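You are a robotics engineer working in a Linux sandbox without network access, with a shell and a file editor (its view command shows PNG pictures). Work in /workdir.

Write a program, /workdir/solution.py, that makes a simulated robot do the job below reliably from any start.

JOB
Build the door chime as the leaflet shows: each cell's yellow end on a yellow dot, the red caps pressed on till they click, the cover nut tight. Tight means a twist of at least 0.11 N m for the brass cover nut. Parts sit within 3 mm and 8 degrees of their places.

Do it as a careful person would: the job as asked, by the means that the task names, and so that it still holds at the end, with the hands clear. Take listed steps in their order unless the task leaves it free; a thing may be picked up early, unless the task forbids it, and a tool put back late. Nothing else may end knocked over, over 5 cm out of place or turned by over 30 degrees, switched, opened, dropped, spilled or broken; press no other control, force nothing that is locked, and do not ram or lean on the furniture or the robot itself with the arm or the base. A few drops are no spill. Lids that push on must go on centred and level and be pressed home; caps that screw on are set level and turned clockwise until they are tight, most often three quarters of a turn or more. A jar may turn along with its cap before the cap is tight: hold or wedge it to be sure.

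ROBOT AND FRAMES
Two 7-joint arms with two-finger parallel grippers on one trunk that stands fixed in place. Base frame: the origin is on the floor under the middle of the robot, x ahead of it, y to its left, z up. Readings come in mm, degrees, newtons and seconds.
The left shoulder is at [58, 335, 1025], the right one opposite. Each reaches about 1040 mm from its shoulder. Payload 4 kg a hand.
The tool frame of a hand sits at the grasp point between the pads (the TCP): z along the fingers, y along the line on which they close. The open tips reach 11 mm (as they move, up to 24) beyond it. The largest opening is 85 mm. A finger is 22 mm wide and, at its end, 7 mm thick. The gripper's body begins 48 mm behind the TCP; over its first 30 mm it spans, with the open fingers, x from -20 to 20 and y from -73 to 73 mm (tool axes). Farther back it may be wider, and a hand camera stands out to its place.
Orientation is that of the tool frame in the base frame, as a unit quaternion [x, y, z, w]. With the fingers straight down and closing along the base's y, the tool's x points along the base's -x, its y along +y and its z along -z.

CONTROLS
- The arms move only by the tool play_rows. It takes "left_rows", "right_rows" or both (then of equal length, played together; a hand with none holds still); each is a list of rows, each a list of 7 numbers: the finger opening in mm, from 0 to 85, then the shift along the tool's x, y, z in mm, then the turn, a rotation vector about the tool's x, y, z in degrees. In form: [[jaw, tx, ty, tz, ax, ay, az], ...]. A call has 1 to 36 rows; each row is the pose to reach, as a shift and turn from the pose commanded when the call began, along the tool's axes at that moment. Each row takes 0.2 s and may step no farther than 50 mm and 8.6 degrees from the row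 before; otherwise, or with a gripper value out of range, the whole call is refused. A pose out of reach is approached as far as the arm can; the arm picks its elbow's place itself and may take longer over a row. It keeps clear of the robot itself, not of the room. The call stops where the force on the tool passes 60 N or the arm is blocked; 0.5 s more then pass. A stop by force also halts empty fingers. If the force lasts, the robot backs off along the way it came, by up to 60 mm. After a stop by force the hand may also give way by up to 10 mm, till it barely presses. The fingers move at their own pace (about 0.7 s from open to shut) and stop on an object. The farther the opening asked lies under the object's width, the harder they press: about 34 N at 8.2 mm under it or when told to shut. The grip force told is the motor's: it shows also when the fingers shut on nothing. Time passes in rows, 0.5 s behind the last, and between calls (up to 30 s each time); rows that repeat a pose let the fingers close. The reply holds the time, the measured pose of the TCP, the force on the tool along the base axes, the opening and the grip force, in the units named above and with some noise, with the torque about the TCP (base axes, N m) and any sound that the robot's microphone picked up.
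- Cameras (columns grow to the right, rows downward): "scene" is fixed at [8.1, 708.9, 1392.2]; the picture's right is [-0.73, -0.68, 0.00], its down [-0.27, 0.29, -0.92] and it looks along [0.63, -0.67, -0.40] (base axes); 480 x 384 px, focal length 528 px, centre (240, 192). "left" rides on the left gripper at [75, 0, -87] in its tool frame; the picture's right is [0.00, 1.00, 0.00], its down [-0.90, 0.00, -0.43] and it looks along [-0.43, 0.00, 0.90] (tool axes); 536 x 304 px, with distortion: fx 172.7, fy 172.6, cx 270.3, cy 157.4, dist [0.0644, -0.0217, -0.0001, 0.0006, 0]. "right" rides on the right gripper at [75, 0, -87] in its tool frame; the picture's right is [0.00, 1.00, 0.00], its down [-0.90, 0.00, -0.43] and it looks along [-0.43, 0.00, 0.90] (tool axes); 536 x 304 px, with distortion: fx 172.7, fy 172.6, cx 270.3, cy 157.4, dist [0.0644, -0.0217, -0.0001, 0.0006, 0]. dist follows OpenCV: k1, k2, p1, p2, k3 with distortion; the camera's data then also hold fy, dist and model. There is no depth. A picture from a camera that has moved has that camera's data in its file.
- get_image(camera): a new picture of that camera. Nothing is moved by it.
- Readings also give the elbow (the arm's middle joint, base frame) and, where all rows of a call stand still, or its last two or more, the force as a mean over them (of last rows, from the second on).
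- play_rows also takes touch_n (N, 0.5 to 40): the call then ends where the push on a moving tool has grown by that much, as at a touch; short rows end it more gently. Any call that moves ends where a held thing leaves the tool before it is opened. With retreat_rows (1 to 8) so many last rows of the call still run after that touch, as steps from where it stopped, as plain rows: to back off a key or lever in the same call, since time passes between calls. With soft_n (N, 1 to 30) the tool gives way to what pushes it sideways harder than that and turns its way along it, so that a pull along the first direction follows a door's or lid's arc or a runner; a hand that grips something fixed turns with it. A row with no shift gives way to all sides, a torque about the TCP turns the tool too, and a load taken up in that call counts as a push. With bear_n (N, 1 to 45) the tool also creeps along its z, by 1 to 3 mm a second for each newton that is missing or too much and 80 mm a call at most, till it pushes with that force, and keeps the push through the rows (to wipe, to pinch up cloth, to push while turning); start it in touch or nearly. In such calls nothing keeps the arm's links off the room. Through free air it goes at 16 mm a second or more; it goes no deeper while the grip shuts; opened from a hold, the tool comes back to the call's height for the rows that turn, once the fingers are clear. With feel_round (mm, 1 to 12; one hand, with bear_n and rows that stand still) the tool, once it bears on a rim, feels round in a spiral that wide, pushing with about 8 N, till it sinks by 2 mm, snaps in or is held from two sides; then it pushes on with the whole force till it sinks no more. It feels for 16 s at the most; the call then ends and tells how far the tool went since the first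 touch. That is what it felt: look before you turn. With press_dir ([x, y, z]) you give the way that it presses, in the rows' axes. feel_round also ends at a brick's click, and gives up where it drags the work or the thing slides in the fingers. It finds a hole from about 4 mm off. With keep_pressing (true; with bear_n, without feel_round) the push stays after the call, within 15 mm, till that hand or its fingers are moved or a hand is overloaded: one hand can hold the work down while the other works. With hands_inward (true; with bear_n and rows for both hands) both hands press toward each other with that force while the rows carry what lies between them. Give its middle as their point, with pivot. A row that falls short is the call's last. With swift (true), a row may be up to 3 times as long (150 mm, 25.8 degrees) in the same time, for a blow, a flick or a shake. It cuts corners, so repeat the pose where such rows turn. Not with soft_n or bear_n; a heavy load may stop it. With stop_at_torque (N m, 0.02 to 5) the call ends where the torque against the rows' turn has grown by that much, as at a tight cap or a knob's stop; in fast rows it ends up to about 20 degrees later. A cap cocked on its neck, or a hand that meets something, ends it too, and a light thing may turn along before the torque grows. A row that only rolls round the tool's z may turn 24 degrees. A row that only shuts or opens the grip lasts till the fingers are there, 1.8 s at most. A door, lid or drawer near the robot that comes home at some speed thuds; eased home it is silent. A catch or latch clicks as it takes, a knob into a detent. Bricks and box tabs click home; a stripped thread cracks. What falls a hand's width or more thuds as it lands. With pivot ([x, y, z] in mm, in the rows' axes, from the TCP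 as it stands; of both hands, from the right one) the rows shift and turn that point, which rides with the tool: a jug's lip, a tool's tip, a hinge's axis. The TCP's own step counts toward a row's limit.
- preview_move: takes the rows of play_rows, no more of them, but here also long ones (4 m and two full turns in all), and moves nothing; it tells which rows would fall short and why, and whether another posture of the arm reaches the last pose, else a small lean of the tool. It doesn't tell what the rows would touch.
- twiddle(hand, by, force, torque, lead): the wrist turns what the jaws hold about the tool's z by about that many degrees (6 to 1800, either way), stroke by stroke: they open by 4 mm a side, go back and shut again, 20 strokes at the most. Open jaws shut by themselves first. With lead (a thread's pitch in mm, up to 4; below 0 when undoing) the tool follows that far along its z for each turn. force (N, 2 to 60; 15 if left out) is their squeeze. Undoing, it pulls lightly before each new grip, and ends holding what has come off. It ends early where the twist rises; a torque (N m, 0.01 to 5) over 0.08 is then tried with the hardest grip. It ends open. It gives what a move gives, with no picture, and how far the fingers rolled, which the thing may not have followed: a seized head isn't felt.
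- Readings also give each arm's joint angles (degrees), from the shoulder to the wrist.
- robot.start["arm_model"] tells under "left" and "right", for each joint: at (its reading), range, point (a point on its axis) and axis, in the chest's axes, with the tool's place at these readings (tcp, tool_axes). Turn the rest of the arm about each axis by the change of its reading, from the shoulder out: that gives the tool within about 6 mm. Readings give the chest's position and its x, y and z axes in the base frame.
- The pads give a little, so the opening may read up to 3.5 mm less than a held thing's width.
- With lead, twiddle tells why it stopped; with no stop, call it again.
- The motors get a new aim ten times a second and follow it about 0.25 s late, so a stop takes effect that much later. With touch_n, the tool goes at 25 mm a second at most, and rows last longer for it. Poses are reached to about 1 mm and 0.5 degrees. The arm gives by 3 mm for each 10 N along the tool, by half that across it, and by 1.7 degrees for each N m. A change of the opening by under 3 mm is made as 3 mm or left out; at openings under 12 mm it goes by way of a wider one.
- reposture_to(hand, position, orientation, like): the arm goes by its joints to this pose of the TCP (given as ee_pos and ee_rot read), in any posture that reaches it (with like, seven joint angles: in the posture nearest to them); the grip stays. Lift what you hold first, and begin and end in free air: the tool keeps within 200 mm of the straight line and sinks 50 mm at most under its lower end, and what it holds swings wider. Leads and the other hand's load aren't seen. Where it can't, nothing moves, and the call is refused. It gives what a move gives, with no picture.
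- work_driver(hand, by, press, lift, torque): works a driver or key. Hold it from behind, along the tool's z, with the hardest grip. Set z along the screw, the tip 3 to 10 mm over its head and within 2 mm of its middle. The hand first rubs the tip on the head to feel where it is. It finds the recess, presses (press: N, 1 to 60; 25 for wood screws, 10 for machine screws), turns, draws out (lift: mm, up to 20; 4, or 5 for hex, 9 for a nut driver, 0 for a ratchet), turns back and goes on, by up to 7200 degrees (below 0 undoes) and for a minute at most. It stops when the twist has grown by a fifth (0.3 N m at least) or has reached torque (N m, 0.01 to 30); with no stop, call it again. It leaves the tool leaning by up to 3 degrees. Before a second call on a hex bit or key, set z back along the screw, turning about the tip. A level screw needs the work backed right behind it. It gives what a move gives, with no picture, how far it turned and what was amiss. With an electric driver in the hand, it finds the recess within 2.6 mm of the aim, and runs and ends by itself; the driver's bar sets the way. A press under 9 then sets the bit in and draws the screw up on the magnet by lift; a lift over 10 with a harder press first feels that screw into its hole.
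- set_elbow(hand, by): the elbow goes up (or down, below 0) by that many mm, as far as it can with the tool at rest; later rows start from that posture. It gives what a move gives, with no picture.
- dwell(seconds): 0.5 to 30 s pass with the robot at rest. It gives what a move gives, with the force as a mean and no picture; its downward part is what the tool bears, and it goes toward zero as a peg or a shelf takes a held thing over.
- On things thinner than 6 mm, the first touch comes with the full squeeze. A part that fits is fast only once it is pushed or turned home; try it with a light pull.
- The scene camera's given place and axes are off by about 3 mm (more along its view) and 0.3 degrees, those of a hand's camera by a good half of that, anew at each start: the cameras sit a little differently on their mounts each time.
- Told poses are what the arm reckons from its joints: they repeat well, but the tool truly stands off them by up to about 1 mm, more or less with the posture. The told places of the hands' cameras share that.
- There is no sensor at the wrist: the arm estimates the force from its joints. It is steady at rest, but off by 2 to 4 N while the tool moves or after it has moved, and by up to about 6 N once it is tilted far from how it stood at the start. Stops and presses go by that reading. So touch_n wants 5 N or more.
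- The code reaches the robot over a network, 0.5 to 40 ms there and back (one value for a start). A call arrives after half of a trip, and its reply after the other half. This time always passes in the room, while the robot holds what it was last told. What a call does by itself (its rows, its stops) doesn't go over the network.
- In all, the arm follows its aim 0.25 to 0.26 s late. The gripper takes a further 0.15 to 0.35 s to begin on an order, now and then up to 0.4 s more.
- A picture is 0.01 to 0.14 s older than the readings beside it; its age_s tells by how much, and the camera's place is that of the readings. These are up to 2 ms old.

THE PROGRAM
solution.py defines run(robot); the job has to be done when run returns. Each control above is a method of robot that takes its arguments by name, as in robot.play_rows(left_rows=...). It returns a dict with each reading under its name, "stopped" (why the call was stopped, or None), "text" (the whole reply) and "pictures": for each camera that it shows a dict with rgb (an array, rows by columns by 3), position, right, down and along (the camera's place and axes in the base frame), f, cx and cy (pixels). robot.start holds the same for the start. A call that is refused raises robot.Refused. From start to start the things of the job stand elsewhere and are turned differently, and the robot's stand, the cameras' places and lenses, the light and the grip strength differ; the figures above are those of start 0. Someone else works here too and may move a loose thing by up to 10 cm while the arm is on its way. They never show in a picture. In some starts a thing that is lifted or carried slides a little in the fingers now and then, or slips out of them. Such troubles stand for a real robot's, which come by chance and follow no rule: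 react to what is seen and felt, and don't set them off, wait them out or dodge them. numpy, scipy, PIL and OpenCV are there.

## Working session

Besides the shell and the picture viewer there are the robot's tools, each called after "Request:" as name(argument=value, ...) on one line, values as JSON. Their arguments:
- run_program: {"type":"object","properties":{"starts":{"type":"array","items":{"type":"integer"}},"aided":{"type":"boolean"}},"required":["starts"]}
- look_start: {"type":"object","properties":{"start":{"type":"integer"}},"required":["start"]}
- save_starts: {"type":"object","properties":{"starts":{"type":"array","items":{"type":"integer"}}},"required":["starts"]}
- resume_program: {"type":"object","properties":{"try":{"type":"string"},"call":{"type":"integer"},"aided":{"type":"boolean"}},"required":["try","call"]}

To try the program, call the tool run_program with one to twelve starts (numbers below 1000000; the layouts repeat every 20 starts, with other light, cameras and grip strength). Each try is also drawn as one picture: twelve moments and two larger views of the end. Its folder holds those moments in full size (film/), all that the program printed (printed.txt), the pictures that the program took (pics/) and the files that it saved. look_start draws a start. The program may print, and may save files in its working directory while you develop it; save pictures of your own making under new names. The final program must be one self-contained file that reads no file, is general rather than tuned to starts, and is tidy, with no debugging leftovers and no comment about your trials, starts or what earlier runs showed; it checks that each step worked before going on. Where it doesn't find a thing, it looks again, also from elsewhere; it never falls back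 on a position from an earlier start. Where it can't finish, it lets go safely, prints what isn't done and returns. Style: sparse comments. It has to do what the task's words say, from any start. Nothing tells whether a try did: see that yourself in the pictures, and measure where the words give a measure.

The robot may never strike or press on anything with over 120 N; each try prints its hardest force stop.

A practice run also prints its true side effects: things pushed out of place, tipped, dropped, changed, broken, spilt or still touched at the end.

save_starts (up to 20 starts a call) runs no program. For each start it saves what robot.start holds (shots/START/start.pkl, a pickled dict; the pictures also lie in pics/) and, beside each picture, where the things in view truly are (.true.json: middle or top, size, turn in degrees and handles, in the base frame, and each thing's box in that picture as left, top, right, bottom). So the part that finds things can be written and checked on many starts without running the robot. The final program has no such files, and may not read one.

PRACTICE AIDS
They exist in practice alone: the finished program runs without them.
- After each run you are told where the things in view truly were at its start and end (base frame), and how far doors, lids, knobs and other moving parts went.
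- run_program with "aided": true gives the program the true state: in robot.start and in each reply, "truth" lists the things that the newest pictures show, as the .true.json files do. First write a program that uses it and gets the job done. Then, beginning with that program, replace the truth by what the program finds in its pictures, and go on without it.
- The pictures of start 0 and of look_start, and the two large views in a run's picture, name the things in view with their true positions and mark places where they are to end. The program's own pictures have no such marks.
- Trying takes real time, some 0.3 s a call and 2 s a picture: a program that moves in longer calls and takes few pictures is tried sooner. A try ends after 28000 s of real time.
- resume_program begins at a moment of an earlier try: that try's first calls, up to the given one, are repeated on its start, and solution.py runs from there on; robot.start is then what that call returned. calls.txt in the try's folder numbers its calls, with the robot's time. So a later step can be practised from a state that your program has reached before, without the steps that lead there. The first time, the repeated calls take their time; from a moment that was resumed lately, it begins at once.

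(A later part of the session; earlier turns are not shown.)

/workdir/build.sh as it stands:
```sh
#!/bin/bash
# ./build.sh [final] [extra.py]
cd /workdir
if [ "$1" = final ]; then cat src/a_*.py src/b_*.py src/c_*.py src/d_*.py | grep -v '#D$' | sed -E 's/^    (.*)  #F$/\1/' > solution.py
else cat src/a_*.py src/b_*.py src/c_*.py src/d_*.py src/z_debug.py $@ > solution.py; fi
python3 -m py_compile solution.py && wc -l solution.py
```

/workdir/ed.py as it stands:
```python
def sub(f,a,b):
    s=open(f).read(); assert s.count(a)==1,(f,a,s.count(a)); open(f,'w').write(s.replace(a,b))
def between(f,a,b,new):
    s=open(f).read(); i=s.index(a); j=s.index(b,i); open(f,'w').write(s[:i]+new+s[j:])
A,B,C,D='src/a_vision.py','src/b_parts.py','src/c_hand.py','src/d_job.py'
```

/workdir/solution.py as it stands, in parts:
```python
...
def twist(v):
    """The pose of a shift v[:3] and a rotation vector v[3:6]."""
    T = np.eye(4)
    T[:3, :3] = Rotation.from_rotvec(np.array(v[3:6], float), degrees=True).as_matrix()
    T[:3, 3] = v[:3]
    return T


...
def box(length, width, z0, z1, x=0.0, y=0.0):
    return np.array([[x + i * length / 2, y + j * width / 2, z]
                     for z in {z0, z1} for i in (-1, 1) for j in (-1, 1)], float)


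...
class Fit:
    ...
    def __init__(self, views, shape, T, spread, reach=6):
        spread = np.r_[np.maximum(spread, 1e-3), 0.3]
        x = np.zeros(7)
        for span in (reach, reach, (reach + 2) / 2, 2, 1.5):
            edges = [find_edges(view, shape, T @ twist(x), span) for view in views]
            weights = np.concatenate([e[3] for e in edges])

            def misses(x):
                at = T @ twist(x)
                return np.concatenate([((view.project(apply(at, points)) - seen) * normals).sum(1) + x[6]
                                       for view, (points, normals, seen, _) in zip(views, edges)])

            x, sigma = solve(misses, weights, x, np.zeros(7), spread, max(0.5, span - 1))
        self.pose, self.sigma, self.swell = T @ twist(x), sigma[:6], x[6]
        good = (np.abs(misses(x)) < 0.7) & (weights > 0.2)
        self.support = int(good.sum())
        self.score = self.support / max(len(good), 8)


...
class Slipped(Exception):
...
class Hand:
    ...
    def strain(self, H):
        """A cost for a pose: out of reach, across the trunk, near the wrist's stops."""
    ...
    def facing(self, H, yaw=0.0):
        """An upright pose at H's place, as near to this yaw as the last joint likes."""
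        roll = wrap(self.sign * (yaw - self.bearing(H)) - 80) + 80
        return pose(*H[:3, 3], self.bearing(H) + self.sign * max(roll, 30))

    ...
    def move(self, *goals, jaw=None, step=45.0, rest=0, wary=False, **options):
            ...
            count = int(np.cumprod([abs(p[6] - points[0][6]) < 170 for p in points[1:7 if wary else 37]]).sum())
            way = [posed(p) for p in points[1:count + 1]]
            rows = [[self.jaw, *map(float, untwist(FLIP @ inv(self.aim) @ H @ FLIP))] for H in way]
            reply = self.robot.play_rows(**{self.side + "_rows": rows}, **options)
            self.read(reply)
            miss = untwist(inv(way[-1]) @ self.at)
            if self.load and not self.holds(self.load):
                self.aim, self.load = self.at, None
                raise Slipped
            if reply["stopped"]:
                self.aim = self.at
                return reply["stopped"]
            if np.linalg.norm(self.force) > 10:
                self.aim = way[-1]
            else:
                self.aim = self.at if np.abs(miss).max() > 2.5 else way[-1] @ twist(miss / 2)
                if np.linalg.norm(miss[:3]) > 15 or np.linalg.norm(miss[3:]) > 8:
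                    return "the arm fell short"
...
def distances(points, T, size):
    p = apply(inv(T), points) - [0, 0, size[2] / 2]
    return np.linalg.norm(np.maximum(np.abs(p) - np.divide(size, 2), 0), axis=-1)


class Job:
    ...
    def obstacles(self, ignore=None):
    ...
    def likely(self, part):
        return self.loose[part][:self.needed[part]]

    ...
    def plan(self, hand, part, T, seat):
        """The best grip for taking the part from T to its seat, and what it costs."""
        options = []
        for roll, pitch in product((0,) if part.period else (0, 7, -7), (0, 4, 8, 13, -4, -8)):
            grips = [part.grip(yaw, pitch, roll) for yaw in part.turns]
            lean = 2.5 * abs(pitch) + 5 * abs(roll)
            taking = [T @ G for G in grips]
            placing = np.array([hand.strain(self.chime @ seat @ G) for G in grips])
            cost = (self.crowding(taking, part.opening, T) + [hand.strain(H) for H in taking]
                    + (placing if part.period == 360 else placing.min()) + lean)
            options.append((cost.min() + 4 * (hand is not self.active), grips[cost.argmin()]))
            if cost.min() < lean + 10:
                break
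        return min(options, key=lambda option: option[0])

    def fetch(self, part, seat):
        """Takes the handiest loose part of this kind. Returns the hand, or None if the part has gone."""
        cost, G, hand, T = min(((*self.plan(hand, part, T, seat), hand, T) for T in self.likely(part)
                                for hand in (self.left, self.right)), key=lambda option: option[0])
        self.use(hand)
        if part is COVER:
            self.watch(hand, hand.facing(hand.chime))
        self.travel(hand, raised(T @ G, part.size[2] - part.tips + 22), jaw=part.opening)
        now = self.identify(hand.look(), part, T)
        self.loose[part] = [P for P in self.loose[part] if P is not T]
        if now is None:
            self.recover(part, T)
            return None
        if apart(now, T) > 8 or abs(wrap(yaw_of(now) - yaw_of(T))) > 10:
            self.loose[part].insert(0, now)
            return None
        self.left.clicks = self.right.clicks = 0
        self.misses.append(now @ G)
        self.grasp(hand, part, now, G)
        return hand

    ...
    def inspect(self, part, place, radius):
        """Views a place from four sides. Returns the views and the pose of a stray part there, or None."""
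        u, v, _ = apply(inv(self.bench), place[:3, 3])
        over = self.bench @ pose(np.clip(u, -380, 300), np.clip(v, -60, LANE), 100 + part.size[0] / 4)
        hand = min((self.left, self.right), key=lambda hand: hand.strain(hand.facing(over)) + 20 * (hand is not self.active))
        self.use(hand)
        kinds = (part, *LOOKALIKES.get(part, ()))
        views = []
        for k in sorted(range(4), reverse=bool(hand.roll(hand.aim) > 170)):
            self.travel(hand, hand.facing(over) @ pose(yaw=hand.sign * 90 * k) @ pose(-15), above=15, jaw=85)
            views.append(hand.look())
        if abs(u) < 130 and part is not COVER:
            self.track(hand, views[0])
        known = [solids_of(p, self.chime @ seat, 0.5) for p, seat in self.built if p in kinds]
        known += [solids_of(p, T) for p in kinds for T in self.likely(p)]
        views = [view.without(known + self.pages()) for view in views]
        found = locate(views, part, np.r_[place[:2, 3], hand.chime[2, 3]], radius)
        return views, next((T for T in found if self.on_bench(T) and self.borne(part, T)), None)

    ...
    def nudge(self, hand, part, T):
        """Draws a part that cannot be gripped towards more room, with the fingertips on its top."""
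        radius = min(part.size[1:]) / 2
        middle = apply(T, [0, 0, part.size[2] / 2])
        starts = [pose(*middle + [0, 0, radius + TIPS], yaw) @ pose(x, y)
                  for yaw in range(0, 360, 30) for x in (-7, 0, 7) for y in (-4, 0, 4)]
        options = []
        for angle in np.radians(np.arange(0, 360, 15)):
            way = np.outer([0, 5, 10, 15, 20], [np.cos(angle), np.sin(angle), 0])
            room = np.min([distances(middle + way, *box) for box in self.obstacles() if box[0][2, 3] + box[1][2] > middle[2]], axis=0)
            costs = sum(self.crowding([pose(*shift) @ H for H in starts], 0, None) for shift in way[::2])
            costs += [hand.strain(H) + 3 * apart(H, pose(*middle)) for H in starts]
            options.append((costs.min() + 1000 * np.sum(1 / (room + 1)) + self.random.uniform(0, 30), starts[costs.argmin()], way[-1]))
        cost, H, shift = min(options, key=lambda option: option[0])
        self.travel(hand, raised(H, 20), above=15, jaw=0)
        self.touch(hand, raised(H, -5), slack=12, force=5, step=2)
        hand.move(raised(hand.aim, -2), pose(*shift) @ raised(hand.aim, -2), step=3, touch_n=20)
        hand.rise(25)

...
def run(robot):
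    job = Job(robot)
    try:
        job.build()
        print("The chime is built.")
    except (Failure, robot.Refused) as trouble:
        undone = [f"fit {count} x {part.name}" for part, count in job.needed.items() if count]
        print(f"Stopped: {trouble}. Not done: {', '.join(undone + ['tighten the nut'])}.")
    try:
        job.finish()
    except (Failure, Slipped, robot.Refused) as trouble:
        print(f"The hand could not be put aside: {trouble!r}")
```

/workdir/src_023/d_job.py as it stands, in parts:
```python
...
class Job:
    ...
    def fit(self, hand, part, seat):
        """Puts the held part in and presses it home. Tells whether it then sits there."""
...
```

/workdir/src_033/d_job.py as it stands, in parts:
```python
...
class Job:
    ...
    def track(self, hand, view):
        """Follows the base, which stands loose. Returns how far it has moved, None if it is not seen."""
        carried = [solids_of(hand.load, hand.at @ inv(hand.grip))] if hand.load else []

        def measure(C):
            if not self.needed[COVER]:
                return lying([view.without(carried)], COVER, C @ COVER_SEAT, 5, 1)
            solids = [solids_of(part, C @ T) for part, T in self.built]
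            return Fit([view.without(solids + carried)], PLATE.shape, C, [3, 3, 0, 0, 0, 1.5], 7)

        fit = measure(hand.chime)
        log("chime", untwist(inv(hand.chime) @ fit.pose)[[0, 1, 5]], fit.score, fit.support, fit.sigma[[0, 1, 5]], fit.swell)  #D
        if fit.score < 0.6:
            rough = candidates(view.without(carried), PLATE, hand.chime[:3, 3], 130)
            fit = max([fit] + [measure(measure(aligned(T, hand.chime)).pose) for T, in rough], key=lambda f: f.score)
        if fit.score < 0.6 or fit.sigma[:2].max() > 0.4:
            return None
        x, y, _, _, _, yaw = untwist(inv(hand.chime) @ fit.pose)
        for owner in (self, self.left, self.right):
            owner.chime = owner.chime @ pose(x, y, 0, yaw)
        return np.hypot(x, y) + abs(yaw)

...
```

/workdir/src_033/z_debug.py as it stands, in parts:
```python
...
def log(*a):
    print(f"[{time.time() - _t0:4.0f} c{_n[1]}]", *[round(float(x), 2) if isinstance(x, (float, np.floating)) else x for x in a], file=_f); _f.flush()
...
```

```bash
cd /workdir && python3 - <<'E'
from ed import *
sub(A, "self.pose, self.sigma, self.swell = T @ twist(x), sigma[:6], x[6]", "self.pose, self.sigma = T @ twist(x), sigma[:6]")
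sub(D, "fit.sigma[[0, 1, 5]], fit.swell)", "fit.sigma[[0, 1, 5]])")
sub(D, """        cost, G, hand, T = min(((*self.plan(hand, part, T, seat), hand, T) for T in self.likely(part)
                                for hand in (self.left, self.right)), key=lambda option: option[0])
        log("plan", part.name, hand.side, cost, (inv""", """        _, G, hand, T = min(((*self.plan(hand, part, T, seat), hand, T) for T in self.likely(part)
                             for hand in (self.left, self.right)), key=lambda option: option[0])
        log("plan", part.name, hand.side, _, (inv""")
sub(D, """        hand = min((self.left, self.right), key=lambda hand: hand.strain(hand.facing(over)) + 20 * (hand is not self.active))
""", """        hand = min((self.left, self.right),
                   key=lambda hand: hand.strain(hand.facing(over)) + 20 * (hand is not self.active))
""")
sub(D, """        options = []
        for angle in np.radians(np.arange(0, 360, 15)):""", """        walls = [(P, size) for P, size in self.obstacles() if P[2, 3] + size[2] > middle[2]]
        options = []
        for angle in np.radians(np.arange(0, 360, 15)):""")
sub(D, """            room = np.min([distances(middle + way, *box) for box in self.obstacles() if box[0][2, 3] + box[1][2] > middle[2]], axis=0)
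""", """            room = np.min([distances(middle + way, *wall) for wall in walls], axis=0)
""")
sub(D, """            options.append((costs.min() + 1000 * np.sum(1 / (room + 1)) + self.random.uniform(0, 30), starts[costs.argmin()], way[-1]))
        cost, H, shift = min(options, key=lambda option: option[0])
        log("NUDGE", cost,""", """            cost = costs.min() + 1000 * np.sum(1 / (room + 1)) + self.random.uniform(0, 30)
            options.append((cost, starts[costs.argmin()], way[-1]))
        _, H, shift = min(options, key=lambda option: option[0])
        log("NUDGE", _,""")
sub(D, """    except (Failure, robot.Refused) as trouble:
        undone""", """    except (Failure, Slipped, robot.Refused) as trouble:
        undone""")
sub(C, """                raise Slipped
            if reply""", """                raise Slipped("a part slipped out of the fingers")
            if reply""")
sub(D, """            raise Slipped
        # The pads""", """            raise Slipped("the fingers missed a part")
        # The pads""")
sub(D, """put aside: {trouble!r}")""", """put aside: {trouble}.")""")
E
./build.sh final && tail -32 solution.py && awk 'length>122 {print FNR": "length}' solution.py; grep -n "^ *#" solution.py | grep -v -- "-----"
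```

```text
1613 solution.py
                + [(CLAMP, pose(-30, 0, 26)), (COIL, pose(90, 0, PLATE_TOP, 90))]
                + [(GROMMET, pose(x, y, COLLAR_TOP)) for x, y in PINS]
                + [(LONG_BAR, pose(0, 45, 24)), (SHORT_BAR, pose(0, -45, 24))]
                + [(CAP, pose(x, y, 28)) for x, y in PINS]
                + [(COVER, COVER_SEAT), (NUT, raised(NUT_SEAT, THREAD))])

    def build(self):
        self.prepare()
        while self.todo:
            self.install(*self.todo[0])
        self.tighten(self.active)

    def finish(self):
        hand = self.active or self.right
        if hand.load:
            self.lay(hand, hand.origin)
        if hand.chime is not None:
            self.park(hand)


def run(robot):
    job = Job(robot)
    try:
        job.build()
        print("The chime is built.")
    except (Failure, Slipped, robot.Refused) as trouble:
        undone = [f"fit {count} x {part.name}" for part, count in job.needed.items() if count]
        print(f"Stopped: {trouble}. Not done: {', '.join(undone + ['tighten the nut'])}.")
    try:
        job.finish()
    except (Failure, Slipped, robot.Refused) as trouble:
        print(f"The hand could not be put aside: {trouble}.")
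727: 124
837: 124
98:# Mixes of red, green and blue (each relative to the bench's wood) in which a material stands out.
372:# For a part in any pose: its solids, each with the materials that show where it is.
471:        # Brass shines: it shows its own colour only where it faces up.
500:        # Other materials count only as far as the main one shows; an upturned coil shows little of it.
502:        # A view may be spoilt by glare, or by something in front of the part.
831:# Places in the chime's frame, and the hand's pitch, from which the bench is looked over.
840:# Heights over its seat: where a part first meets the chime, where it counts as in, where it is sent;
841:# and the push that it may get.
845:# How far over its seat a part may stand once it is pressed, and the hardest press that it may get.
926:            # Turning a steeply tilted hand would swing the elbow out.
1203:        # The pads centre the part and square it to themselves; a long part keeps most of its roll.
1280:                # Held like this it can be set up: the end on the camera's side will be the top.
1488:                # Its cradle grips it, so once it is in there it cannot be lifted without the base.
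1531:            # Partly in, it would lift the base with it if it were taken out.
```

Request:
run_program(starts=[68,69,70,71,72,73,74,75,76,77,78,79])

```text
start 68: the program ran to its end; ended at 1007 s after 538 calls; force stops 0; side effects: none; picture: runs/034_start68/film.png
truly, at the start (base frame, mm): rubber grommet middle [416.0, 278.0, 910.0], turned -44.0 degrees; green chime cell middle [576.0, 267.0, 917.0], turned -90.0 degrees; rubber grommet middle [432.0, -23.0, 910.0], turned -25.0 degrees; green chime cell middle [576.0, 222.0, 917.0], turned -90.0 degrees; rubber grommet middle [515.0, 336.0, 910.0], turned 2.0 degrees; green chime cell middle [576.0, 177.0, 917.0], turned -90.0 degrees; rubber grommet middle [439.0, 121.0, 910.0], turned -169.0 degrees; green chime cell middle [576.0, 132.0, 917.0], turned -90.0 degrees; long tone bar middle [564.0, -299.0, 919.0], turned -90.0 degrees; short tone bar middle [513.0, -299.0, 919.0], turned -90.0 degrees; blue cell clamp middle [465.0, -300.0, 921.0], turned -90.0 degrees; striker coil middle [623.0, -256.0, 920.0], turned 143.0 degrees; brown chime cover middle [734.0, -271.0, 930.0], turned -90.0 degrees; red push cap middle [509.0, 171.0, 911.0], turned 37.0 degrees; red push cap middle [484.0, 335.0, 911.0], turned 19.0 degrees; red push cap middle [431.0, 89.0, 911.0], turned 102.0 degrees
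truly, at the end (base frame, mm): green chime cell middle [526.0, -45.0, 923.0], turned 90.0 degrees; green chime cell middle [526.0, 11.0, 923.0], turned 90.0 degrees; green chime cell middle [526.0, 39.0, 923.0], turned -90.0 degrees; green chime cell middle [526.0, -17.0, 923.0], turned -90.0 degrees; long tone bar middle [571.0, -32.0, 931.0], turned -90.0 degrees; short tone bar middle [481.0, -32.0, 931.0], turned -90.0 degrees; blue cell clamp middle [526.0, -2.0, 935.0], turned -90.0 degrees; striker coil middle [526.0, -123.0, 928.0], turned 90.0 degrees; brown chime cover middle [525.0, -33.0, 938.0], turned -90.0 degrees; red push cap middle [571.0, -89.0, 939.0], turned 34.0 degrees; red push cap middle [481.0, 7.0, 939.0], turned 9.0 degrees; red push cap middle [571.0, 23.0, 939.0], turned 102.0 degrees; red push cap middle [481.0, -73.0, 939.0], turned 105.0 degrees; brass cover nut middle [526.0, -91.0, 959.0], turned -36.0 degrees; brass latch bolt middle [468.0, 390.0, 919.0], turned -90.0 degrees; steel thumb nut middle [468.0, 449.0, 912.0], turned -90.0 degrees
The chime is built.

start 69: the program ran to its end; ended at 920 s after 491 calls; force stops 0; side effects: none; picture: runs/034_start69/film.png
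truly, at the start (base frame, mm): rubber grommet middle [413.0, 91.0, 910.0], turned 77.0 degrees; green chime cell middle [471.0, 156.0, 917.0], turned -86.0 degrees; rubber grommet middle [379.0, 84.0, 910.0], turned -112.0 degrees; green chime cell middle [475.0, 111.0, 917.0], turned -86.0 degrees; rubber grommet middle [333.0, -93.0, 910.0], turned 102.0 degrees; green chime cell middle [478.0, 66.0, 917.0], turned -86.0 degrees; rubber grommet middle [415.0, 29.0, 910.0], turned 12.0 degrees; green chime cell middle [481.0, 22.0, 917.0], turned -86.0 degrees; long tone bar middle [443.0, -389.0, 919.0], turned -92.0 degrees; short tone bar middle [392.0, -387.0, 919.0], turned -92.0 degrees; blue cell clamp middle [344.0, -386.0, 921.0], turned -92.0 degrees; striker coil middle [506.0, -311.0, 920.0], turned 74.0 degrees; brown chime cover middle [637.0, -378.0, 930.0], turned -91.0 degrees; red push cap middle [398.0, 240.0, 911.0], turned 3.0 degrees; red push cap middle [310.0, 13.0, 911.0], turned 106.0 degrees; red push cap middle [368.0, 177.0, 911.0], turned -160.0 degrees
truly, at the end (base frame, mm): green chime cell middle [423.0, -59.0, 923.0], turned -90.0 degrees; green chime cell middle [422.0, -115.0, 923.0], turned -90.0 degrees; green chime cell middle [423.0, -143.0, 923.0], turned 90.0 degrees; green chime cell middle [423.0, -87.0, 923.0], turned 90.0 degrees; long tone bar middle [467.0, -131.0, 931.0], turned -90.0 degrees; short tone bar middle [377.0, -131.0, 931.0], turned -90.0 degrees; blue cell clamp middle [422.0, -101.0, 935.0], turned -90.0 degrees; striker coil middle [422.0, -221.0, 928.0], turned 90.0 degrees; brown chime cover middle [422.0, -131.0, 938.0], turned -90.0 degrees; red push cap middle [377.0, -171.0, 939.0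], turned 14.0 degrees; red push cap middle [467.0, -75.0, 939.0], turned 106.0 degrees; red push cap middle [377.0, -91.0, 939.0], turned -161.0 degrees; red push cap middle [467.0, -187.0, 939.0], turned -42.0 degrees; brass cover nut middle [422.0, -189.0, 959.0], turned 163.0 degrees; brass latch bolt middle [368.0, 290.0, 919.0], turned -90.0 degrees; black lock cover middle [453.0, 340.0, 920.0], turned -90.0 degrees
The chime is built.

start 70: the program ran to its end; ended at 998 s after 522 calls; force stops 0; side effects: none; picture: runs/034_start70/film.png
truly, at the start (base frame, mm): rubber grommet middle [500.0, 172.0, 910.0], turned 26.0 degrees; green chime cell middle [564.0, 295.0, 917.0], turned -86.0 degrees; rubber grommet middle [660.0, 356.0, 910.0], turned -59.0 degrees; green chime cell middle [567.0, 250.0, 917.0], turned -86.0 degrees; rubber grommet middle [452.0, 318.0, 910.0], turned -78.0 degrees; green chime cell middle [571.0, 205.0, 917.0], turned -86.0 degrees; rubber grommet middle [507.0, 307.0, 910.0], turned 108.0 degrees; green chime cell middle [574.0, 160.0, 917.0], turned -86.0 degrees; long tone bar middle [547.0, -270.0, 919.0], turned -86.0 degrees; short tone bar middle [496.0, -274.0, 919.0], turned -86.0 degrees; blue cell clamp middle [448.0, -277.0, 921.0], turned -86.0 degrees; striker coil middle [619.0, -249.0, 920.0], turned 35.0 degrees; brown chime cover middle [733.0, -275.0, 930.0], turned -90.0 degrees; red push cap middle [484.0, 266.0, 911.0], turned 41.0 degrees; red push cap middle [426.0, 67.0, 911.0], turned 76.0 degrees; red push cap middle [652.0, 314.0, 911.0], turned -161.0 degrees
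truly, at the end (base frame, mm): green chime cell middle [522.0, -47.0, 923.0], turned 90.0 degrees; green chime cell middle [521.0, 9.0, 923.0], turned 90.0 degrees; green chime cell middle [521.0, -19.0, 923.0], turned -90.0 degrees; green chime cell middle [521.0, 37.0, 923.0], turned -90.0 degrees; long tone bar middle [566.0, -35.0, 931.0], turned -90.0 degrees; short tone bar middle [476.0, -35.0, 931.0], turned -90.0 degrees; blue cell clamp middle [521.0, -5.0, 935.0], turned -90.0 degrees; striker coil middle [521.0, -125.0, 928.0], turned 90.0 degrees; brown chime cover middle [520.0, -35.0, 938.0], turned -90.0 degrees; red push cap middle [476.0, 5.0, 939.0], turned 42.0 degrees; red push cap middle [566.0, 21.0, 939.0], turned 76.0 degrees; red push cap middle [476.0, -75.0, 939.0], turned -70.0 degrees; red push cap middle [566.0, -91.0, 939.0], turned -156.0 degrees; brass cover nut middle [521.0, -93.0, 959.0], turned 53.0 degrees; brass latch bolt middle [468.0, 390.0, 919.0], turned -90.0 degrees; steel thumb nut middle [468.0, 449.0, 912.0], turned -90.0 degrees
The chime is built.

start 71: the program ran to its end; ended at 1153 s after 599 calls; force stops 0; side effects: none; picture: runs/034_start71/film.png
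truly, at the start (base frame, mm): rubber grommet middle [451.0, 228.0, 910.0], turned 153.0 degrees; green chime cell middle [521.0, 253.0, 917.0], turned -89.0 degrees; rubber grommet middle [467.0, 68.0, 910.0], turned -175.0 degrees; green chime cell middle [522.0, 208.0, 917.0], turned -89.0 degrees; rubber grommet middle [432.0, 148.0, 910.0], turned -123.0 degrees; green chime cell middle [523.0, 163.0, 917.0], turned -89.0 degrees; rubber grommet middle [396.0, 115.0, 910.0], turned -51.0 degrees; green chime cell middle [524.0, 118.0, 917.0], turned -89.0 degrees; long tone bar middle [487.0, -347.0, 919.0], turned -95.0 degrees; short tone bar middle [437.0, -342.0, 919.0], turned -95.0 degrees; blue cell clamp middle [389.0, -338.0, 921.0], turned -95.0 degrees; striker coil middle [570.0, -273.0, 920.0], turned -123.0 degrees; brown chime cover middle [684.0, -337.0, 930.0], turned -89.0 degrees; red push cap middle [423.0, 64.0, 911.0], turned 159.0 degrees; red push cap middle [372.0, 271.0, 911.0], turned -27.0 degrees; red push cap middle [357.0, 22.0, 911.0], turned -86.0 degrees
truly, at the end (base frame, mm): green chime cell middle [471.0, -69.0, 923.0], turned -90.0 degrees; green chime cell middle [471.0, -41.0, 923.0], turned 90.0 degrees; green chime cell middle [472.0, -13.0, 923.0], turned -90.0 degrees; green chime cell middle [471.0, -97.0, 923.0], turned 90.0 degrees; long tone bar middle [516.0, -84.0, 931.0], turned -91.0 degrees; short tone bar middle [425.0, -84.0, 931.0], turned -90.0 degrees; blue cell clamp middle [471.0, -55.0, 935.0], turned -90.0 degrees; striker coil middle [470.0, -175.0, 928.0], turned 90.0 degrees; brown chime cover middle [470.0, -85.0, 938.0], turned -90.0 degrees; red push cap middle [425.0, -124.0, 939.0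], turned -117.0 degrees; red push cap middle [426.0, -44.0, 939.0], turned -25.0 degrees; red push cap middle [516.0, -29.0, 939.0], turned -87.0 degrees; red push cap middle [515.0, -141.0, 939.0], turned -115.0 degrees; brass cover nut middle [470.0, -142.0, 959.0], turned 43.0 degrees; brass latch bolt middle [418.0, 340.0, 919.0], turned -90.0 degrees; steel thumb nut middle [418.0, 399.0, 912.0], turned -90.0 degrees
The chime is built.

start 72: the program ran to its end; ended at 886 s after 483 calls; force stops 0; side effects: none; picture: runs/034_start72/film.png
truly, at the start (base frame, mm): rubber grommet middle [510.0, 382.0, 910.0], turned 59.0 degrees; green chime cell middle [562.0, 323.0, 917.0], turned -89.0 degrees; rubber grommet middle [472.0, 189.0, 910.0], turned -156.0 degrees; green chime cell middle [562.0, 278.0, 917.0], turned -89.0 degrees; rubber grommet middle [454.0, 156.0, 910.0], turned -84.0 degrees; green chime cell middle [563.0, 233.0, 917.0], turned -89.0 degrees; rubber grommet middle [414.0, 40.0, 910.0], turned -147.0 degrees; green chime cell middle [564.0, 188.0, 917.0], turned -89.0 degrees; long tone bar middle [535.0, -240.0, 919.0], turned -98.0 degrees; short tone bar middle [485.0, -233.0, 919.0], turned -98.0 degrees; blue cell clamp middle [437.0, -226.0, 921.0], turned -98.0 degrees; striker coil middle [606.0, -226.0, 920.0], turned 97.0 degrees; brown chime cover middle [727.0, -221.0, 930.0], turned -90.0 degrees; red push cap middle [442.0, 388.0, 911.0], turned -111.0 degrees; red push cap middle [702.0, 403.0, 911.0], turned 135.0 degrees; red push cap middle [438.0, 101.0, 911.0], turned 179.0 degrees
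truly, at the end (base frame, mm): green chime cell middle [525.0, 5.0, 923.0], turned 91.0 degrees; green chime cell middle [524.0, 33.0, 923.0], turned -90.0 degrees; green chime cell middle [525.0, 61.0, 923.0], turned 91.0 degrees; green chime cell middle [524.0, 89.0, 923.0], turned -89.0 degrees; long tone bar middle [570.0, 17.0, 931.0], turned -90.0 degrees; short tone bar middle [480.0, 17.0, 931.0], turned -89.0 degrees; blue cell clamp middle [524.0, 47.0, 935.0], turned -89.0 degrees; striker coil middle [526.0, -73.0, 928.0], turned 90.0 degrees; brown chime cover middle [525.0, 17.0, 938.0], turned -89.0 degrees; red push cap middle [479.0, 57.0, 939.0], turned -141.0 degrees; red push cap middle [480.0, -23.0, 939.0], turned -134.0 degrees; red push cap middle [569.0, 74.0, 939.0], turned 180.0 degrees; red push cap middle [570.0, -38.0, 939.0], turned -15.0 degrees; brass cover nut middle [525.0, -41.0, 959.0], turned 46.0 degrees; brass latch bolt middle [468.0, 440.0, 919.0], turned -90.0 degrees; steel thumb nut middle [468.0, 499.0, 912.0], turned -90.0 degrees
The chime is built.

start 73: the program ran to its end; ended at 895 s after 482 calls; force stops 0; side effects: none; picture: runs/034_start73/film.png
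truly, at the start (base frame, mm): rubber grommet middle [656.0, 364.0, 910.0], turned 104.0 degrees; green chime cell middle [612.0, 317.0, 917.0], turned -89.0 degrees; rubber grommet middle [483.0, -129.0, 910.0], turned -63.0 degrees; green chime cell middle [613.0, 272.0, 917.0], turned -89.0 degrees; rubber grommet middle [499.0, 317.0, 910.0], turned -85.0 degrees; green chime cell middle [615.0, 227.0, 917.0], turned -89.0 degrees; rubber grommet middle [515.0, 228.0, 910.0], turned -136.0 degrees; green chime cell middle [616.0, 182.0, 917.0], turned -89.0 degrees; long tone bar middle [601.0, -305.0, 919.0], turned -93.0 degrees; short tone bar middle [550.0, -302.0, 919.0], turned -93.0 degrees; blue cell clamp middle [502.0, -300.0, 921.0], turned -93.0 degrees; striker coil middle [663.0, -251.0, 920.0], turned 172.0 degrees; brown chime cover middle [783.0, -275.0, 930.0], turned -90.0 degrees; red push cap middle [529.0, 139.0, 911.0], turned 107.0 degrees; red push cap middle [504.0, 178.0, 911.0], turned -76.0 degrees; red push cap middle [475.0, 113.0, 911.0], turned -90.0 degrees
truly, at the end (base frame, mm): green chime cell middle [574.0, -46.0, 923.0], turned 90.0 degrees; green chime cell middle [573.0, -18.0, 923.0], turned -90.0 degrees; green chime cell middle [574.0, 10.0, 923.0], turned 90.0 degrees; green chime cell middle [575.0, 38.0, 923.0], turned -90.0 degrees; long tone bar middle [619.0, -34.0, 931.0], turned -90.0 degrees; short tone bar middle [528.0, -33.0, 931.0], turned -90.0 degrees; blue cell clamp middle [574.0, -3.0, 935.0], turned -90.0 degrees; striker coil middle [573.0, -123.0, 928.0], turned -90.0 degrees; brown chime cover middle [573.0, -34.0, 938.0], turned -90.0 degrees; red push cap middle [618.0, -90.0, 939.0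], turned 107.0 degrees; red push cap middle [529.0, 7.0, 939.0], turned -76.0 degrees; red push cap middle [619.0, 22.0, 939.0], turned -91.0 degrees; red push cap middle [528.0, -73.0, 939.0], turned 152.0 degrees; brass cover nut middle [573.0, -91.0, 959.0], turned -88.0 degrees; brass latch bolt middle [518.0, 390.0, 919.0], turned -90.0 degrees; bar rest middle [551.0, -302.0, 911.0], turned -93.0 degrees
The chime is built.

start 74: the program ran to its end; ended at 856 s after 504 calls; force stops 0; side effects: none; picture: runs/034_start74/film.png
truly, at the start (base frame, mm): rubber grommet middle [486.0, -14.0, 910.0], turned 18.0 degrees; green chime cell middle [626.0, 217.0, 917.0], turned -90.0 degrees; rubber grommet middle [485.0, 89.0, 910.0], turned -105.0 degrees; green chime cell middle [626.0, 172.0, 917.0], turned -90.0 degrees; rubber grommet middle [569.0, 224.0, 910.0], turned -31.0 degrees; green chime cell middle [626.0, 127.0, 917.0], turned -90.0 degrees; rubber grommet middle [541.0, 152.0, 910.0], turned -151.0 degrees; green chime cell middle [626.0, 82.0, 917.0], turned -90.0 degrees; long tone bar middle [594.0, -354.0, 919.0], turned -93.0 degrees; short tone bar middle [543.0, -352.0, 919.0], turned -93.0 degrees; blue cell clamp middle [495.0, -349.0, 921.0], turned -93.0 degrees; striker coil middle [660.0, -245.0, 920.0], turned 76.0 degrees; brown chime cover middle [783.0, -325.0, 930.0], turned -90.0 degrees; red push cap middle [485.0, 173.0, 911.0], turned 89.0 degrees; red push cap middle [542.0, 109.0, 911.0], turned -93.0 degrees; red push cap middle [505.0, 234.0, 911.0], turned -20.0 degrees
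truly, at the end (base frame, mm): rubber grommet middle [618.0, -25.0, 924.0], turned 21.0 degrees; green chime cell middle [573.0, -66.0, 923.0], turned -90.0 degrees; rubber grommet middle [619.0, -137.0, 924.0], turned -109.0 degrees; green chime cell middle [574.0, -38.0, 923.0], turned 91.0 degrees; rubber grommet middle [528.0, -42.0, 924.0], turned -30.0 degrees; green chime cell middle [574.0, -94.0, 923.0], turned 90.0 degrees; rubber grommet middle [529.0, -122.0, 924.0], turned -153.0 degrees; green chime cell middle [573.0, -10.0, 923.0], turned -90.0 degrees; long tone bar middle [595.0, -354.0, 919.0], turned -93.0 degrees; short tone bar middle [543.0, -352.0, 919.0], turned -93.0 degrees; blue cell clamp middle [573.0, -52.0, 935.0], turned -90.0 degrees; striker coil middle [574.0, -171.0, 928.0], turned 91.0 degrees; brown chime cover middle [783.0, -325.0, 930.0], turned -90.0 degrees; red push cap middle [485.0, 173.0, 911.0], turned 89.0 degrees; red push cap middle [542.0, 109.0, 911.0], turned -93.0 degrees; red push cap middle [505.0, 234.0, 911.0], turned -20.0 degrees
Stopped: no long bar was found. Not done: fit 1 x cover, fit 1 x long bar, fit 1 x short bar, fit 4 x cap, fit 1 x nut, tighten the nut.

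start 75: the program ran to its end; ended at 868 s after 469 calls; force stops 0; side effects: none; picture: runs/034_start75/film.png
truly, at the start (base frame, mm): rubber grommet middle [419.0, 38.0, 910.0], turned 165.0 degrees; green chime cell middle [545.0, 309.0, 917.0], turned -90.0 degrees; rubber grommet middle [449.0, 157.0, 910.0], turned -169.0 degrees; green chime cell middle [545.0, 264.0, 917.0], turned -90.0 degrees; rubber grommet middle [407.0, 398.0, 910.0], turned -80.0 degrees; green chime cell middle [545.0, 219.0, 917.0], turned -90.0 degrees; rubber grommet middle [471.0, 300.0, 910.0], turned 173.0 degrees; green chime cell middle [545.0, 174.0, 917.0], turned -90.0 degrees; long tone bar middle [549.0, -233.0, 919.0], turned -94.0 degrees; short tone bar middle [498.0, -229.0, 919.0], turned -94.0 degrees; blue cell clamp middle [450.0, -226.0, 921.0], turned -94.0 degrees; striker coil middle [608.0, -217.0, 920.0], turned 22.0 degrees; brown chime cover middle [733.0, -225.0, 930.0], turned -90.0 degrees; red push cap middle [427.0, 314.0, 911.0], turned -105.0 degrees; red push cap middle [488.0, 165.0, 911.0], turned 17.0 degrees; red push cap middle [460.0, 260.0, 911.0], turned 19.0 degrees
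truly, at the end (base frame, mm): green chime cell middle [523.0, 60.0, 923.0], turned 90.0 degrees; green chime cell middle [523.0, 4.0, 923.0], turned 89.0 degrees; green chime cell middle [523.0, 88.0, 923.0], turned -90.0 degrees; green chime cell middle [522.0, 32.0, 923.0], turned -90.0 degrees; long tone bar middle [567.0, 17.0, 931.0], turned -90.0 degrees; short tone bar middle [477.0, 17.0, 931.0], turned -90.0 degrees; blue cell clamp middle [522.0, 47.0, 935.0], turned -90.0 degrees; striker coil middle [522.0, -74.0, 928.0], turned 90.0 degrees; brown chime cover middle [522.0, 17.0, 938.0], turned -90.0 degrees; red push cap middle [477.0, -23.0, 939.0], turned -120.0 degrees; red push cap middle [567.0, -40.0, 939.0], turned 17.0 degrees; red push cap middle [477.0, 57.0, 939.0], turned 19.0 degrees; red push cap middle [567.0, 72.0, 939.0], turned 139.0 degrees; brass cover nut middle [522.0, -41.0, 959.0], turned 38.0 degrees; brass latch bolt middle [468.0, 440.0, 919.0], turned -90.0 degrees; steel thumb nut middle [468.0, 499.0, 912.0], turned -90.0 degrees
The chime is built.

start 76: the program ran to its end; ended at 970 s after 509 calls; force stops 0; side effects: none; picture: runs/034_start76/film.png
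truly, at the start (base frame, mm): rubber grommet middle [377.0, 100.0, 910.0], turned -35.0 degrees; green chime cell middle [513.0, 218.0, 917.0], turned -91.0 degrees; rubber grommet middle [493.0, 274.0, 910.0], turned 16.0 degrees; green chime cell middle [513.0, 173.0, 917.0], turned -91.0 degrees; rubber grommet middle [375.0, -25.0, 910.0], turned -157.0 degrees; green chime cell middle [512.0, 128.0, 917.0], turned -91.0 degrees; rubber grommet middle [596.0, 309.0, 910.0], turned 63.0 degrees; green chime cell middle [511.0, 83.0, 917.0], turned -91.0 degrees; long tone bar middle [492.0, -345.0, 919.0], turned -81.0 degrees; short tone bar middle [442.0, -353.0, 919.0], turned -81.0 degrees; blue cell clamp middle [395.0, -361.0, 921.0], turned -81.0 degrees; striker coil middle [552.0, -367.0, 920.0], turned -6.0 degrees; brown chime cover middle [683.0, -325.0, 930.0], turned -90.0 degrees; red push cap middle [440.0, 113.0, 911.0], turned 115.0 degrees; red push cap middle [453.0, 59.0, 911.0], turned -25.0 degrees; red push cap middle [444.0, 146.0, 911.0], turned -8.0 degrees
truly, at the end (base frame, mm): green chime cell middle [468.0, -8.0, 923.0], turned -89.0 degrees; green chime cell middle [470.0, -36.0, 923.0], turned 92.0 degrees; green chime cell middle [471.0, -92.0, 923.0], turned 92.0 degrees; green chime cell middle [470.0, -64.0, 923.0], turned -88.0 degrees; long tone bar middle [515.0, -78.0, 931.0], turned -88.0 degrees; short tone bar middle [425.0, -81.0, 931.0], turned -88.0 degrees; blue cell clamp middle [469.0, -50.0, 935.0], turned -88.0 degrees; striker coil middle [473.0, -169.0, 928.0], turned 92.0 degrees; brown chime cover middle [470.0, -79.0, 938.0], turned -88.0 degrees; red push cap middle [517.0, -134.0, 939.0],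 turned 117.0 degrees; red push cap middle [514.0, -22.0, 939.0], turned -21.0 degrees; red push cap middle [424.0, -41.0, 939.0], turned -6.0 degrees; red push cap middle [426.0, -121.0, 939.0], turned -156.0 degrees; brass cover nut middle [472.0, -137.0, 959.0], turned -156.0 degrees; brass latch bolt middle [418.0, 340.0, 919.0], turned -90.0 degrees; steel thumb nut middle [418.0, 399.0, 912.0], turned -90.0 degrees
The chime is built.

start 77: the program ran to its end; ended at 928 s after 491 calls; force stops 0; side effects: none; picture: runs/034_start77/film.png
truly, at the start (base frame, mm): rubber grommet middle [615.0, 393.0, 910.0], turned -141.0 degrees; green chime cell middle [496.0, 299.0, 917.0], turned -72.0 degrees; rubber grommet middle [423.0, 188.0, 910.0], turned 92.0 degrees; green chime cell middle [510.0, 256.0, 917.0], turned -72.0 degrees; rubber grommet middle [556.0, 350.0, 910.0], turned -165.0 degrees; green chime cell middle [524.0, 214.0, 917.0], turned -72.0 degrees; rubber grommet middle [436.0, 125.0, 910.0], turned -105.0 degrees; green chime cell middle [539.0, 171.0, 917.0], turned -72.0 degrees; long tone bar middle [553.0, -235.0, 919.0], turned -90.0 degrees; short tone bar middle [502.0, -235.0, 919.0], turned -90.0 degrees; blue cell clamp middle [454.0, -235.0, 921.0], turned -90.0 degrees; striker coil middle [614.0, -171.0, 920.0], turned -81.0 degrees; brown chime cover middle [735.0, -228.0, 930.0], turned -89.0 degrees; red push cap middle [454.0, 378.0, 911.0], turned 80.0 degrees; red push cap middle [428.0, 305.0, 911.0], turned 146.0 degrees; red push cap middle [519.0, 382.0, 911.0], turned -67.0 degrees
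truly, at the end (base frame, mm): green chime cell middle [524.0, 90.0, 923.0], turned -90.0 degrees; green chime cell middle [524.0, 6.0, 923.0], turned 90.0 degrees; green chime cell middle [524.0, 33.0, 923.0], turned -90.0 degrees; green chime cell middle [524.0, 62.0, 923.0], turned 90.0 degrees; long tone bar middle [569.0, 18.0, 931.0], turned -90.0 degrees; short tone bar middle [478.0, 18.0, 931.0], turned -90.0 degrees; blue cell clamp middle [523.0, 48.0, 935.0], turned -90.0 degrees; striker coil middle [524.0, -72.0, 928.0], turned -90.0 degrees; brown chime cover middle [523.0, 18.0, 938.0], turned -89.0 degrees; red push cap middle [479.0, -22.0, 939.0], turned 51.0 degrees; red push cap middle [569.0, -38.0, 939.0], turned 130.0 degrees; red push cap middle [478.0, 58.0, 939.0], turned -79.0 degrees; red push cap middle [568.0, 74.0, 939.0], turned 77.0 degrees; brass cover nut middle [524.0, -40.0, 959.0], turned -42.0 degrees; brass latch bolt middle [468.0, 440.0, 919.0], turned -90.0 degrees; steel thumb nut middle [468.0, 499.0, 912.0], turned -90.0 degrees
The chime is built.

start 78: the program ran to its end; ended at 972 s after 518 calls; force stops 0; side effects: none; picture: runs/034_start78/film.png
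truly, at the start (base frame, mm): rubber grommet middle [400.0, 13.0, 910.0], turned -87.0 degrees; green chime cell middle [527.0, 177.0, 917.0], turned -92.0 degrees; rubber grommet middle [394.0, 144.0, 910.0], turned 92.0 degrees; green chime cell middle [525.0, 132.0, 917.0], turned -92.0 degrees; rubber grommet middle [458.0, 105.0, 910.0], turned 32.0 degrees; green chime cell middle [524.0, 87.0, 917.0], turned -92.0 degrees; rubber grommet middle [412.0, 85.0, 910.0], turned 66.0 degrees; green chime cell middle [523.0, 42.0, 917.0], turned -92.0 degrees; long tone bar middle [486.0, -401.0, 919.0], turned -102.0 degrees; short tone bar middle [436.0, -391.0, 919.0], turned -102.0 degrees; blue cell clamp middle [389.0, -381.0, 921.0], turned -102.0 degrees; striker coil middle [567.0, -345.0, 920.0], turned 0.0 degrees; brown chime cover middle [673.0, -381.0, 930.0], turned -95.0 degrees; red push cap middle [415.0, 178.0, 911.0], turned -149.0 degrees; red push cap middle [456.0, 139.0, 911.0], turned -8.0 degrees; red push cap middle [374.0, -182.0, 911.0], turned -1.0 degrees
truly, at the end (base frame, mm): rubber grommet middle [519.0, -78.0, 924.0], turned -96.0 degrees; green chime cell middle [474.0, -90.0, 923.0], turned 90.0 degrees; rubber grommet middle [394.0, 144.0, 910.0], turned 92.0 degrees; green chime cell middle [474.0, -146.0, 923.0], turned 90.0 degrees; rubber grommet middle [433.0, 73.0, 911.0], turned 15.0 degrees; green chime cell middle [475.0, -62.0, 923.0], turned -90.0 degrees; rubber grommet middle [519.0, -190.0, 924.0], turned 68.0 degrees; green chime cell middle [473.0, -118.0, 923.0], turned -91.0 degrees; long tone bar middle [486.0, -401.0, 919.0], turned -102.0 degrees; short tone bar middle [436.0, -391.0, 919.0],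 turned -102.0 degrees; blue cell clamp middle [482.0, -104.0, 935.0], turned -83.0 degrees; striker coil middle [473.0, -224.0, 928.0], turned -90.0 degrees; brown chime cover middle [673.0, -381.0, 930.0], turned -95.0 degrees; red push cap middle [456.0, 139.0, 911.0], turned -8.0 degrees; red push cap middle [374.0, -182.0, 911.0], turned -1.0 degrees; brass cover nut middle [545.0, -280.0, 912.0], turned 14.0 degrees
truly, parts that move: guide book drawer slides from 0 (shut) to 275 (open) mm: 0 at the start, 0 to 0 on the way, 0 at the end
Stopped: a grommet lies where it cannot be got at. Not done: fit 1 x cover, fit 1 x long bar, fit 1 x short bar, fit 4 x cap, fit 2 x grommet, fit 1 x nut, tighten the nut.

start 79: the program ran to its end; ended at 1073 s after 640 calls; force stops 0; side effects: ch cap1 on the floor; picture: runs/034_start79/film.png
truly, at the start (base frame, mm): rubber grommet middle [447.0, 211.0, 910.0], turned -157.0 degrees; green chime cell middle [526.0, 318.0, 917.0], turned -90.0 degrees; rubber grommet middle [407.0, 197.0, 910.0], turned -7.0 degrees; green chime cell middle [526.0, 273.0, 917.0], turned -90.0 degrees; rubber grommet middle [450.0, 299.0, 910.0], turned -105.0 degrees; green chime cell middle [526.0, 228.0, 917.0], turned -90.0 degrees; rubber grommet middle [462.0, 179.0, 910.0], turned 79.0 degrees; green chime cell middle [526.0, 183.0, 917.0], turned -90.0 degrees; long tone bar middle [503.0, -235.0, 919.0], turned -90.0 degrees; short tone bar middle [452.0, -235.0, 919.0], turned -90.0 degrees; blue cell clamp middle [404.0, -235.0, 921.0], turned -90.0 degrees; striker coil middle [561.0, -152.0, 920.0], turned -153.0 degrees; brown chime cover middle [678.0, -224.0, 930.0], turned -95.0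 degrees; red push cap middle [412.0, 279.0, 911.0], turned 134.0 degrees; red push cap middle [367.0, 59.0, 911.0], turned 57.0 degrees; red push cap middle [384.0, 146.0, 911.0], turned -10.0 degrees
truly, at the end (base frame, mm): green chime cell middle [474.0, 6.0, 923.0], turned 90.0 degrees; green chime cell middle [473.0, 34.0, 923.0], turned -90.0 degrees; green chime cell middle [474.0, 62.0, 923.0], turned 91.0 degrees; green chime cell middle [473.0, 90.0, 923.0], turned -90.0 degrees; long tone bar middle [519.0, 18.0, 931.0], turned -90.0 degrees; short tone bar middle [429.0, 18.0, 931.0], turned -89.0 degrees; blue cell clamp middle [474.0, 48.0, 935.0], turned -90.0 degrees; striker coil middle [474.0, -72.0, 928.0], turned -90.0 degrees; brown chime cover middle [678.0, -224.0, 930.0], turned -95.0 degrees; red push cap middle [429.0, 58.0, 939.0], turned 119.0 degrees; red push cap middle [519.0, 74.0, 939.0], turned -10.0 degrees; red push cap middle [519.0, -38.0, 939.0], turned -161.0 degrees; brass cover nut middle [458.0, -346.0, 912.0], turned -164.0 degrees; brass latch bolt middle [418.0, 440.0, 919.0], turned -90.0 degrees; steel thumb nut middle [418.0, 499.0, 912.0], turned -90.0 degrees; bar rest middle [453.0, -235.0, 911.0], turned -90.0 degrees
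Stopped: no cap was found. Not done: fit 1 x cover, fit 1 x cap, fit 1 x nut, tighten the nut.
```

```bash
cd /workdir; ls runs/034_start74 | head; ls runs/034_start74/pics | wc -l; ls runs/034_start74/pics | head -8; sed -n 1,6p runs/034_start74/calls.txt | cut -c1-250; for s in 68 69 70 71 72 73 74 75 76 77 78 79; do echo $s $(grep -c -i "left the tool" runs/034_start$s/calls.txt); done
```

```text
calls.txt
film
film.png
pics
printed.txt
solution.py
292
000_left.json
000_left.png
000_right.json
000_right.png
000_scene.json
000_scene.png
005_right.json
005_right.png
1 2.1 s play_rows
2 4.1 s set_elbow
3 6.0 s play_rows
4 6.0 s get_image
5 8.3 s play_rows
6 8.3 s get_image
68 0
69 0
70 0
71 0
72 0
73 0
74 0
75 0
76 0
77 0
78 0
79 0
```

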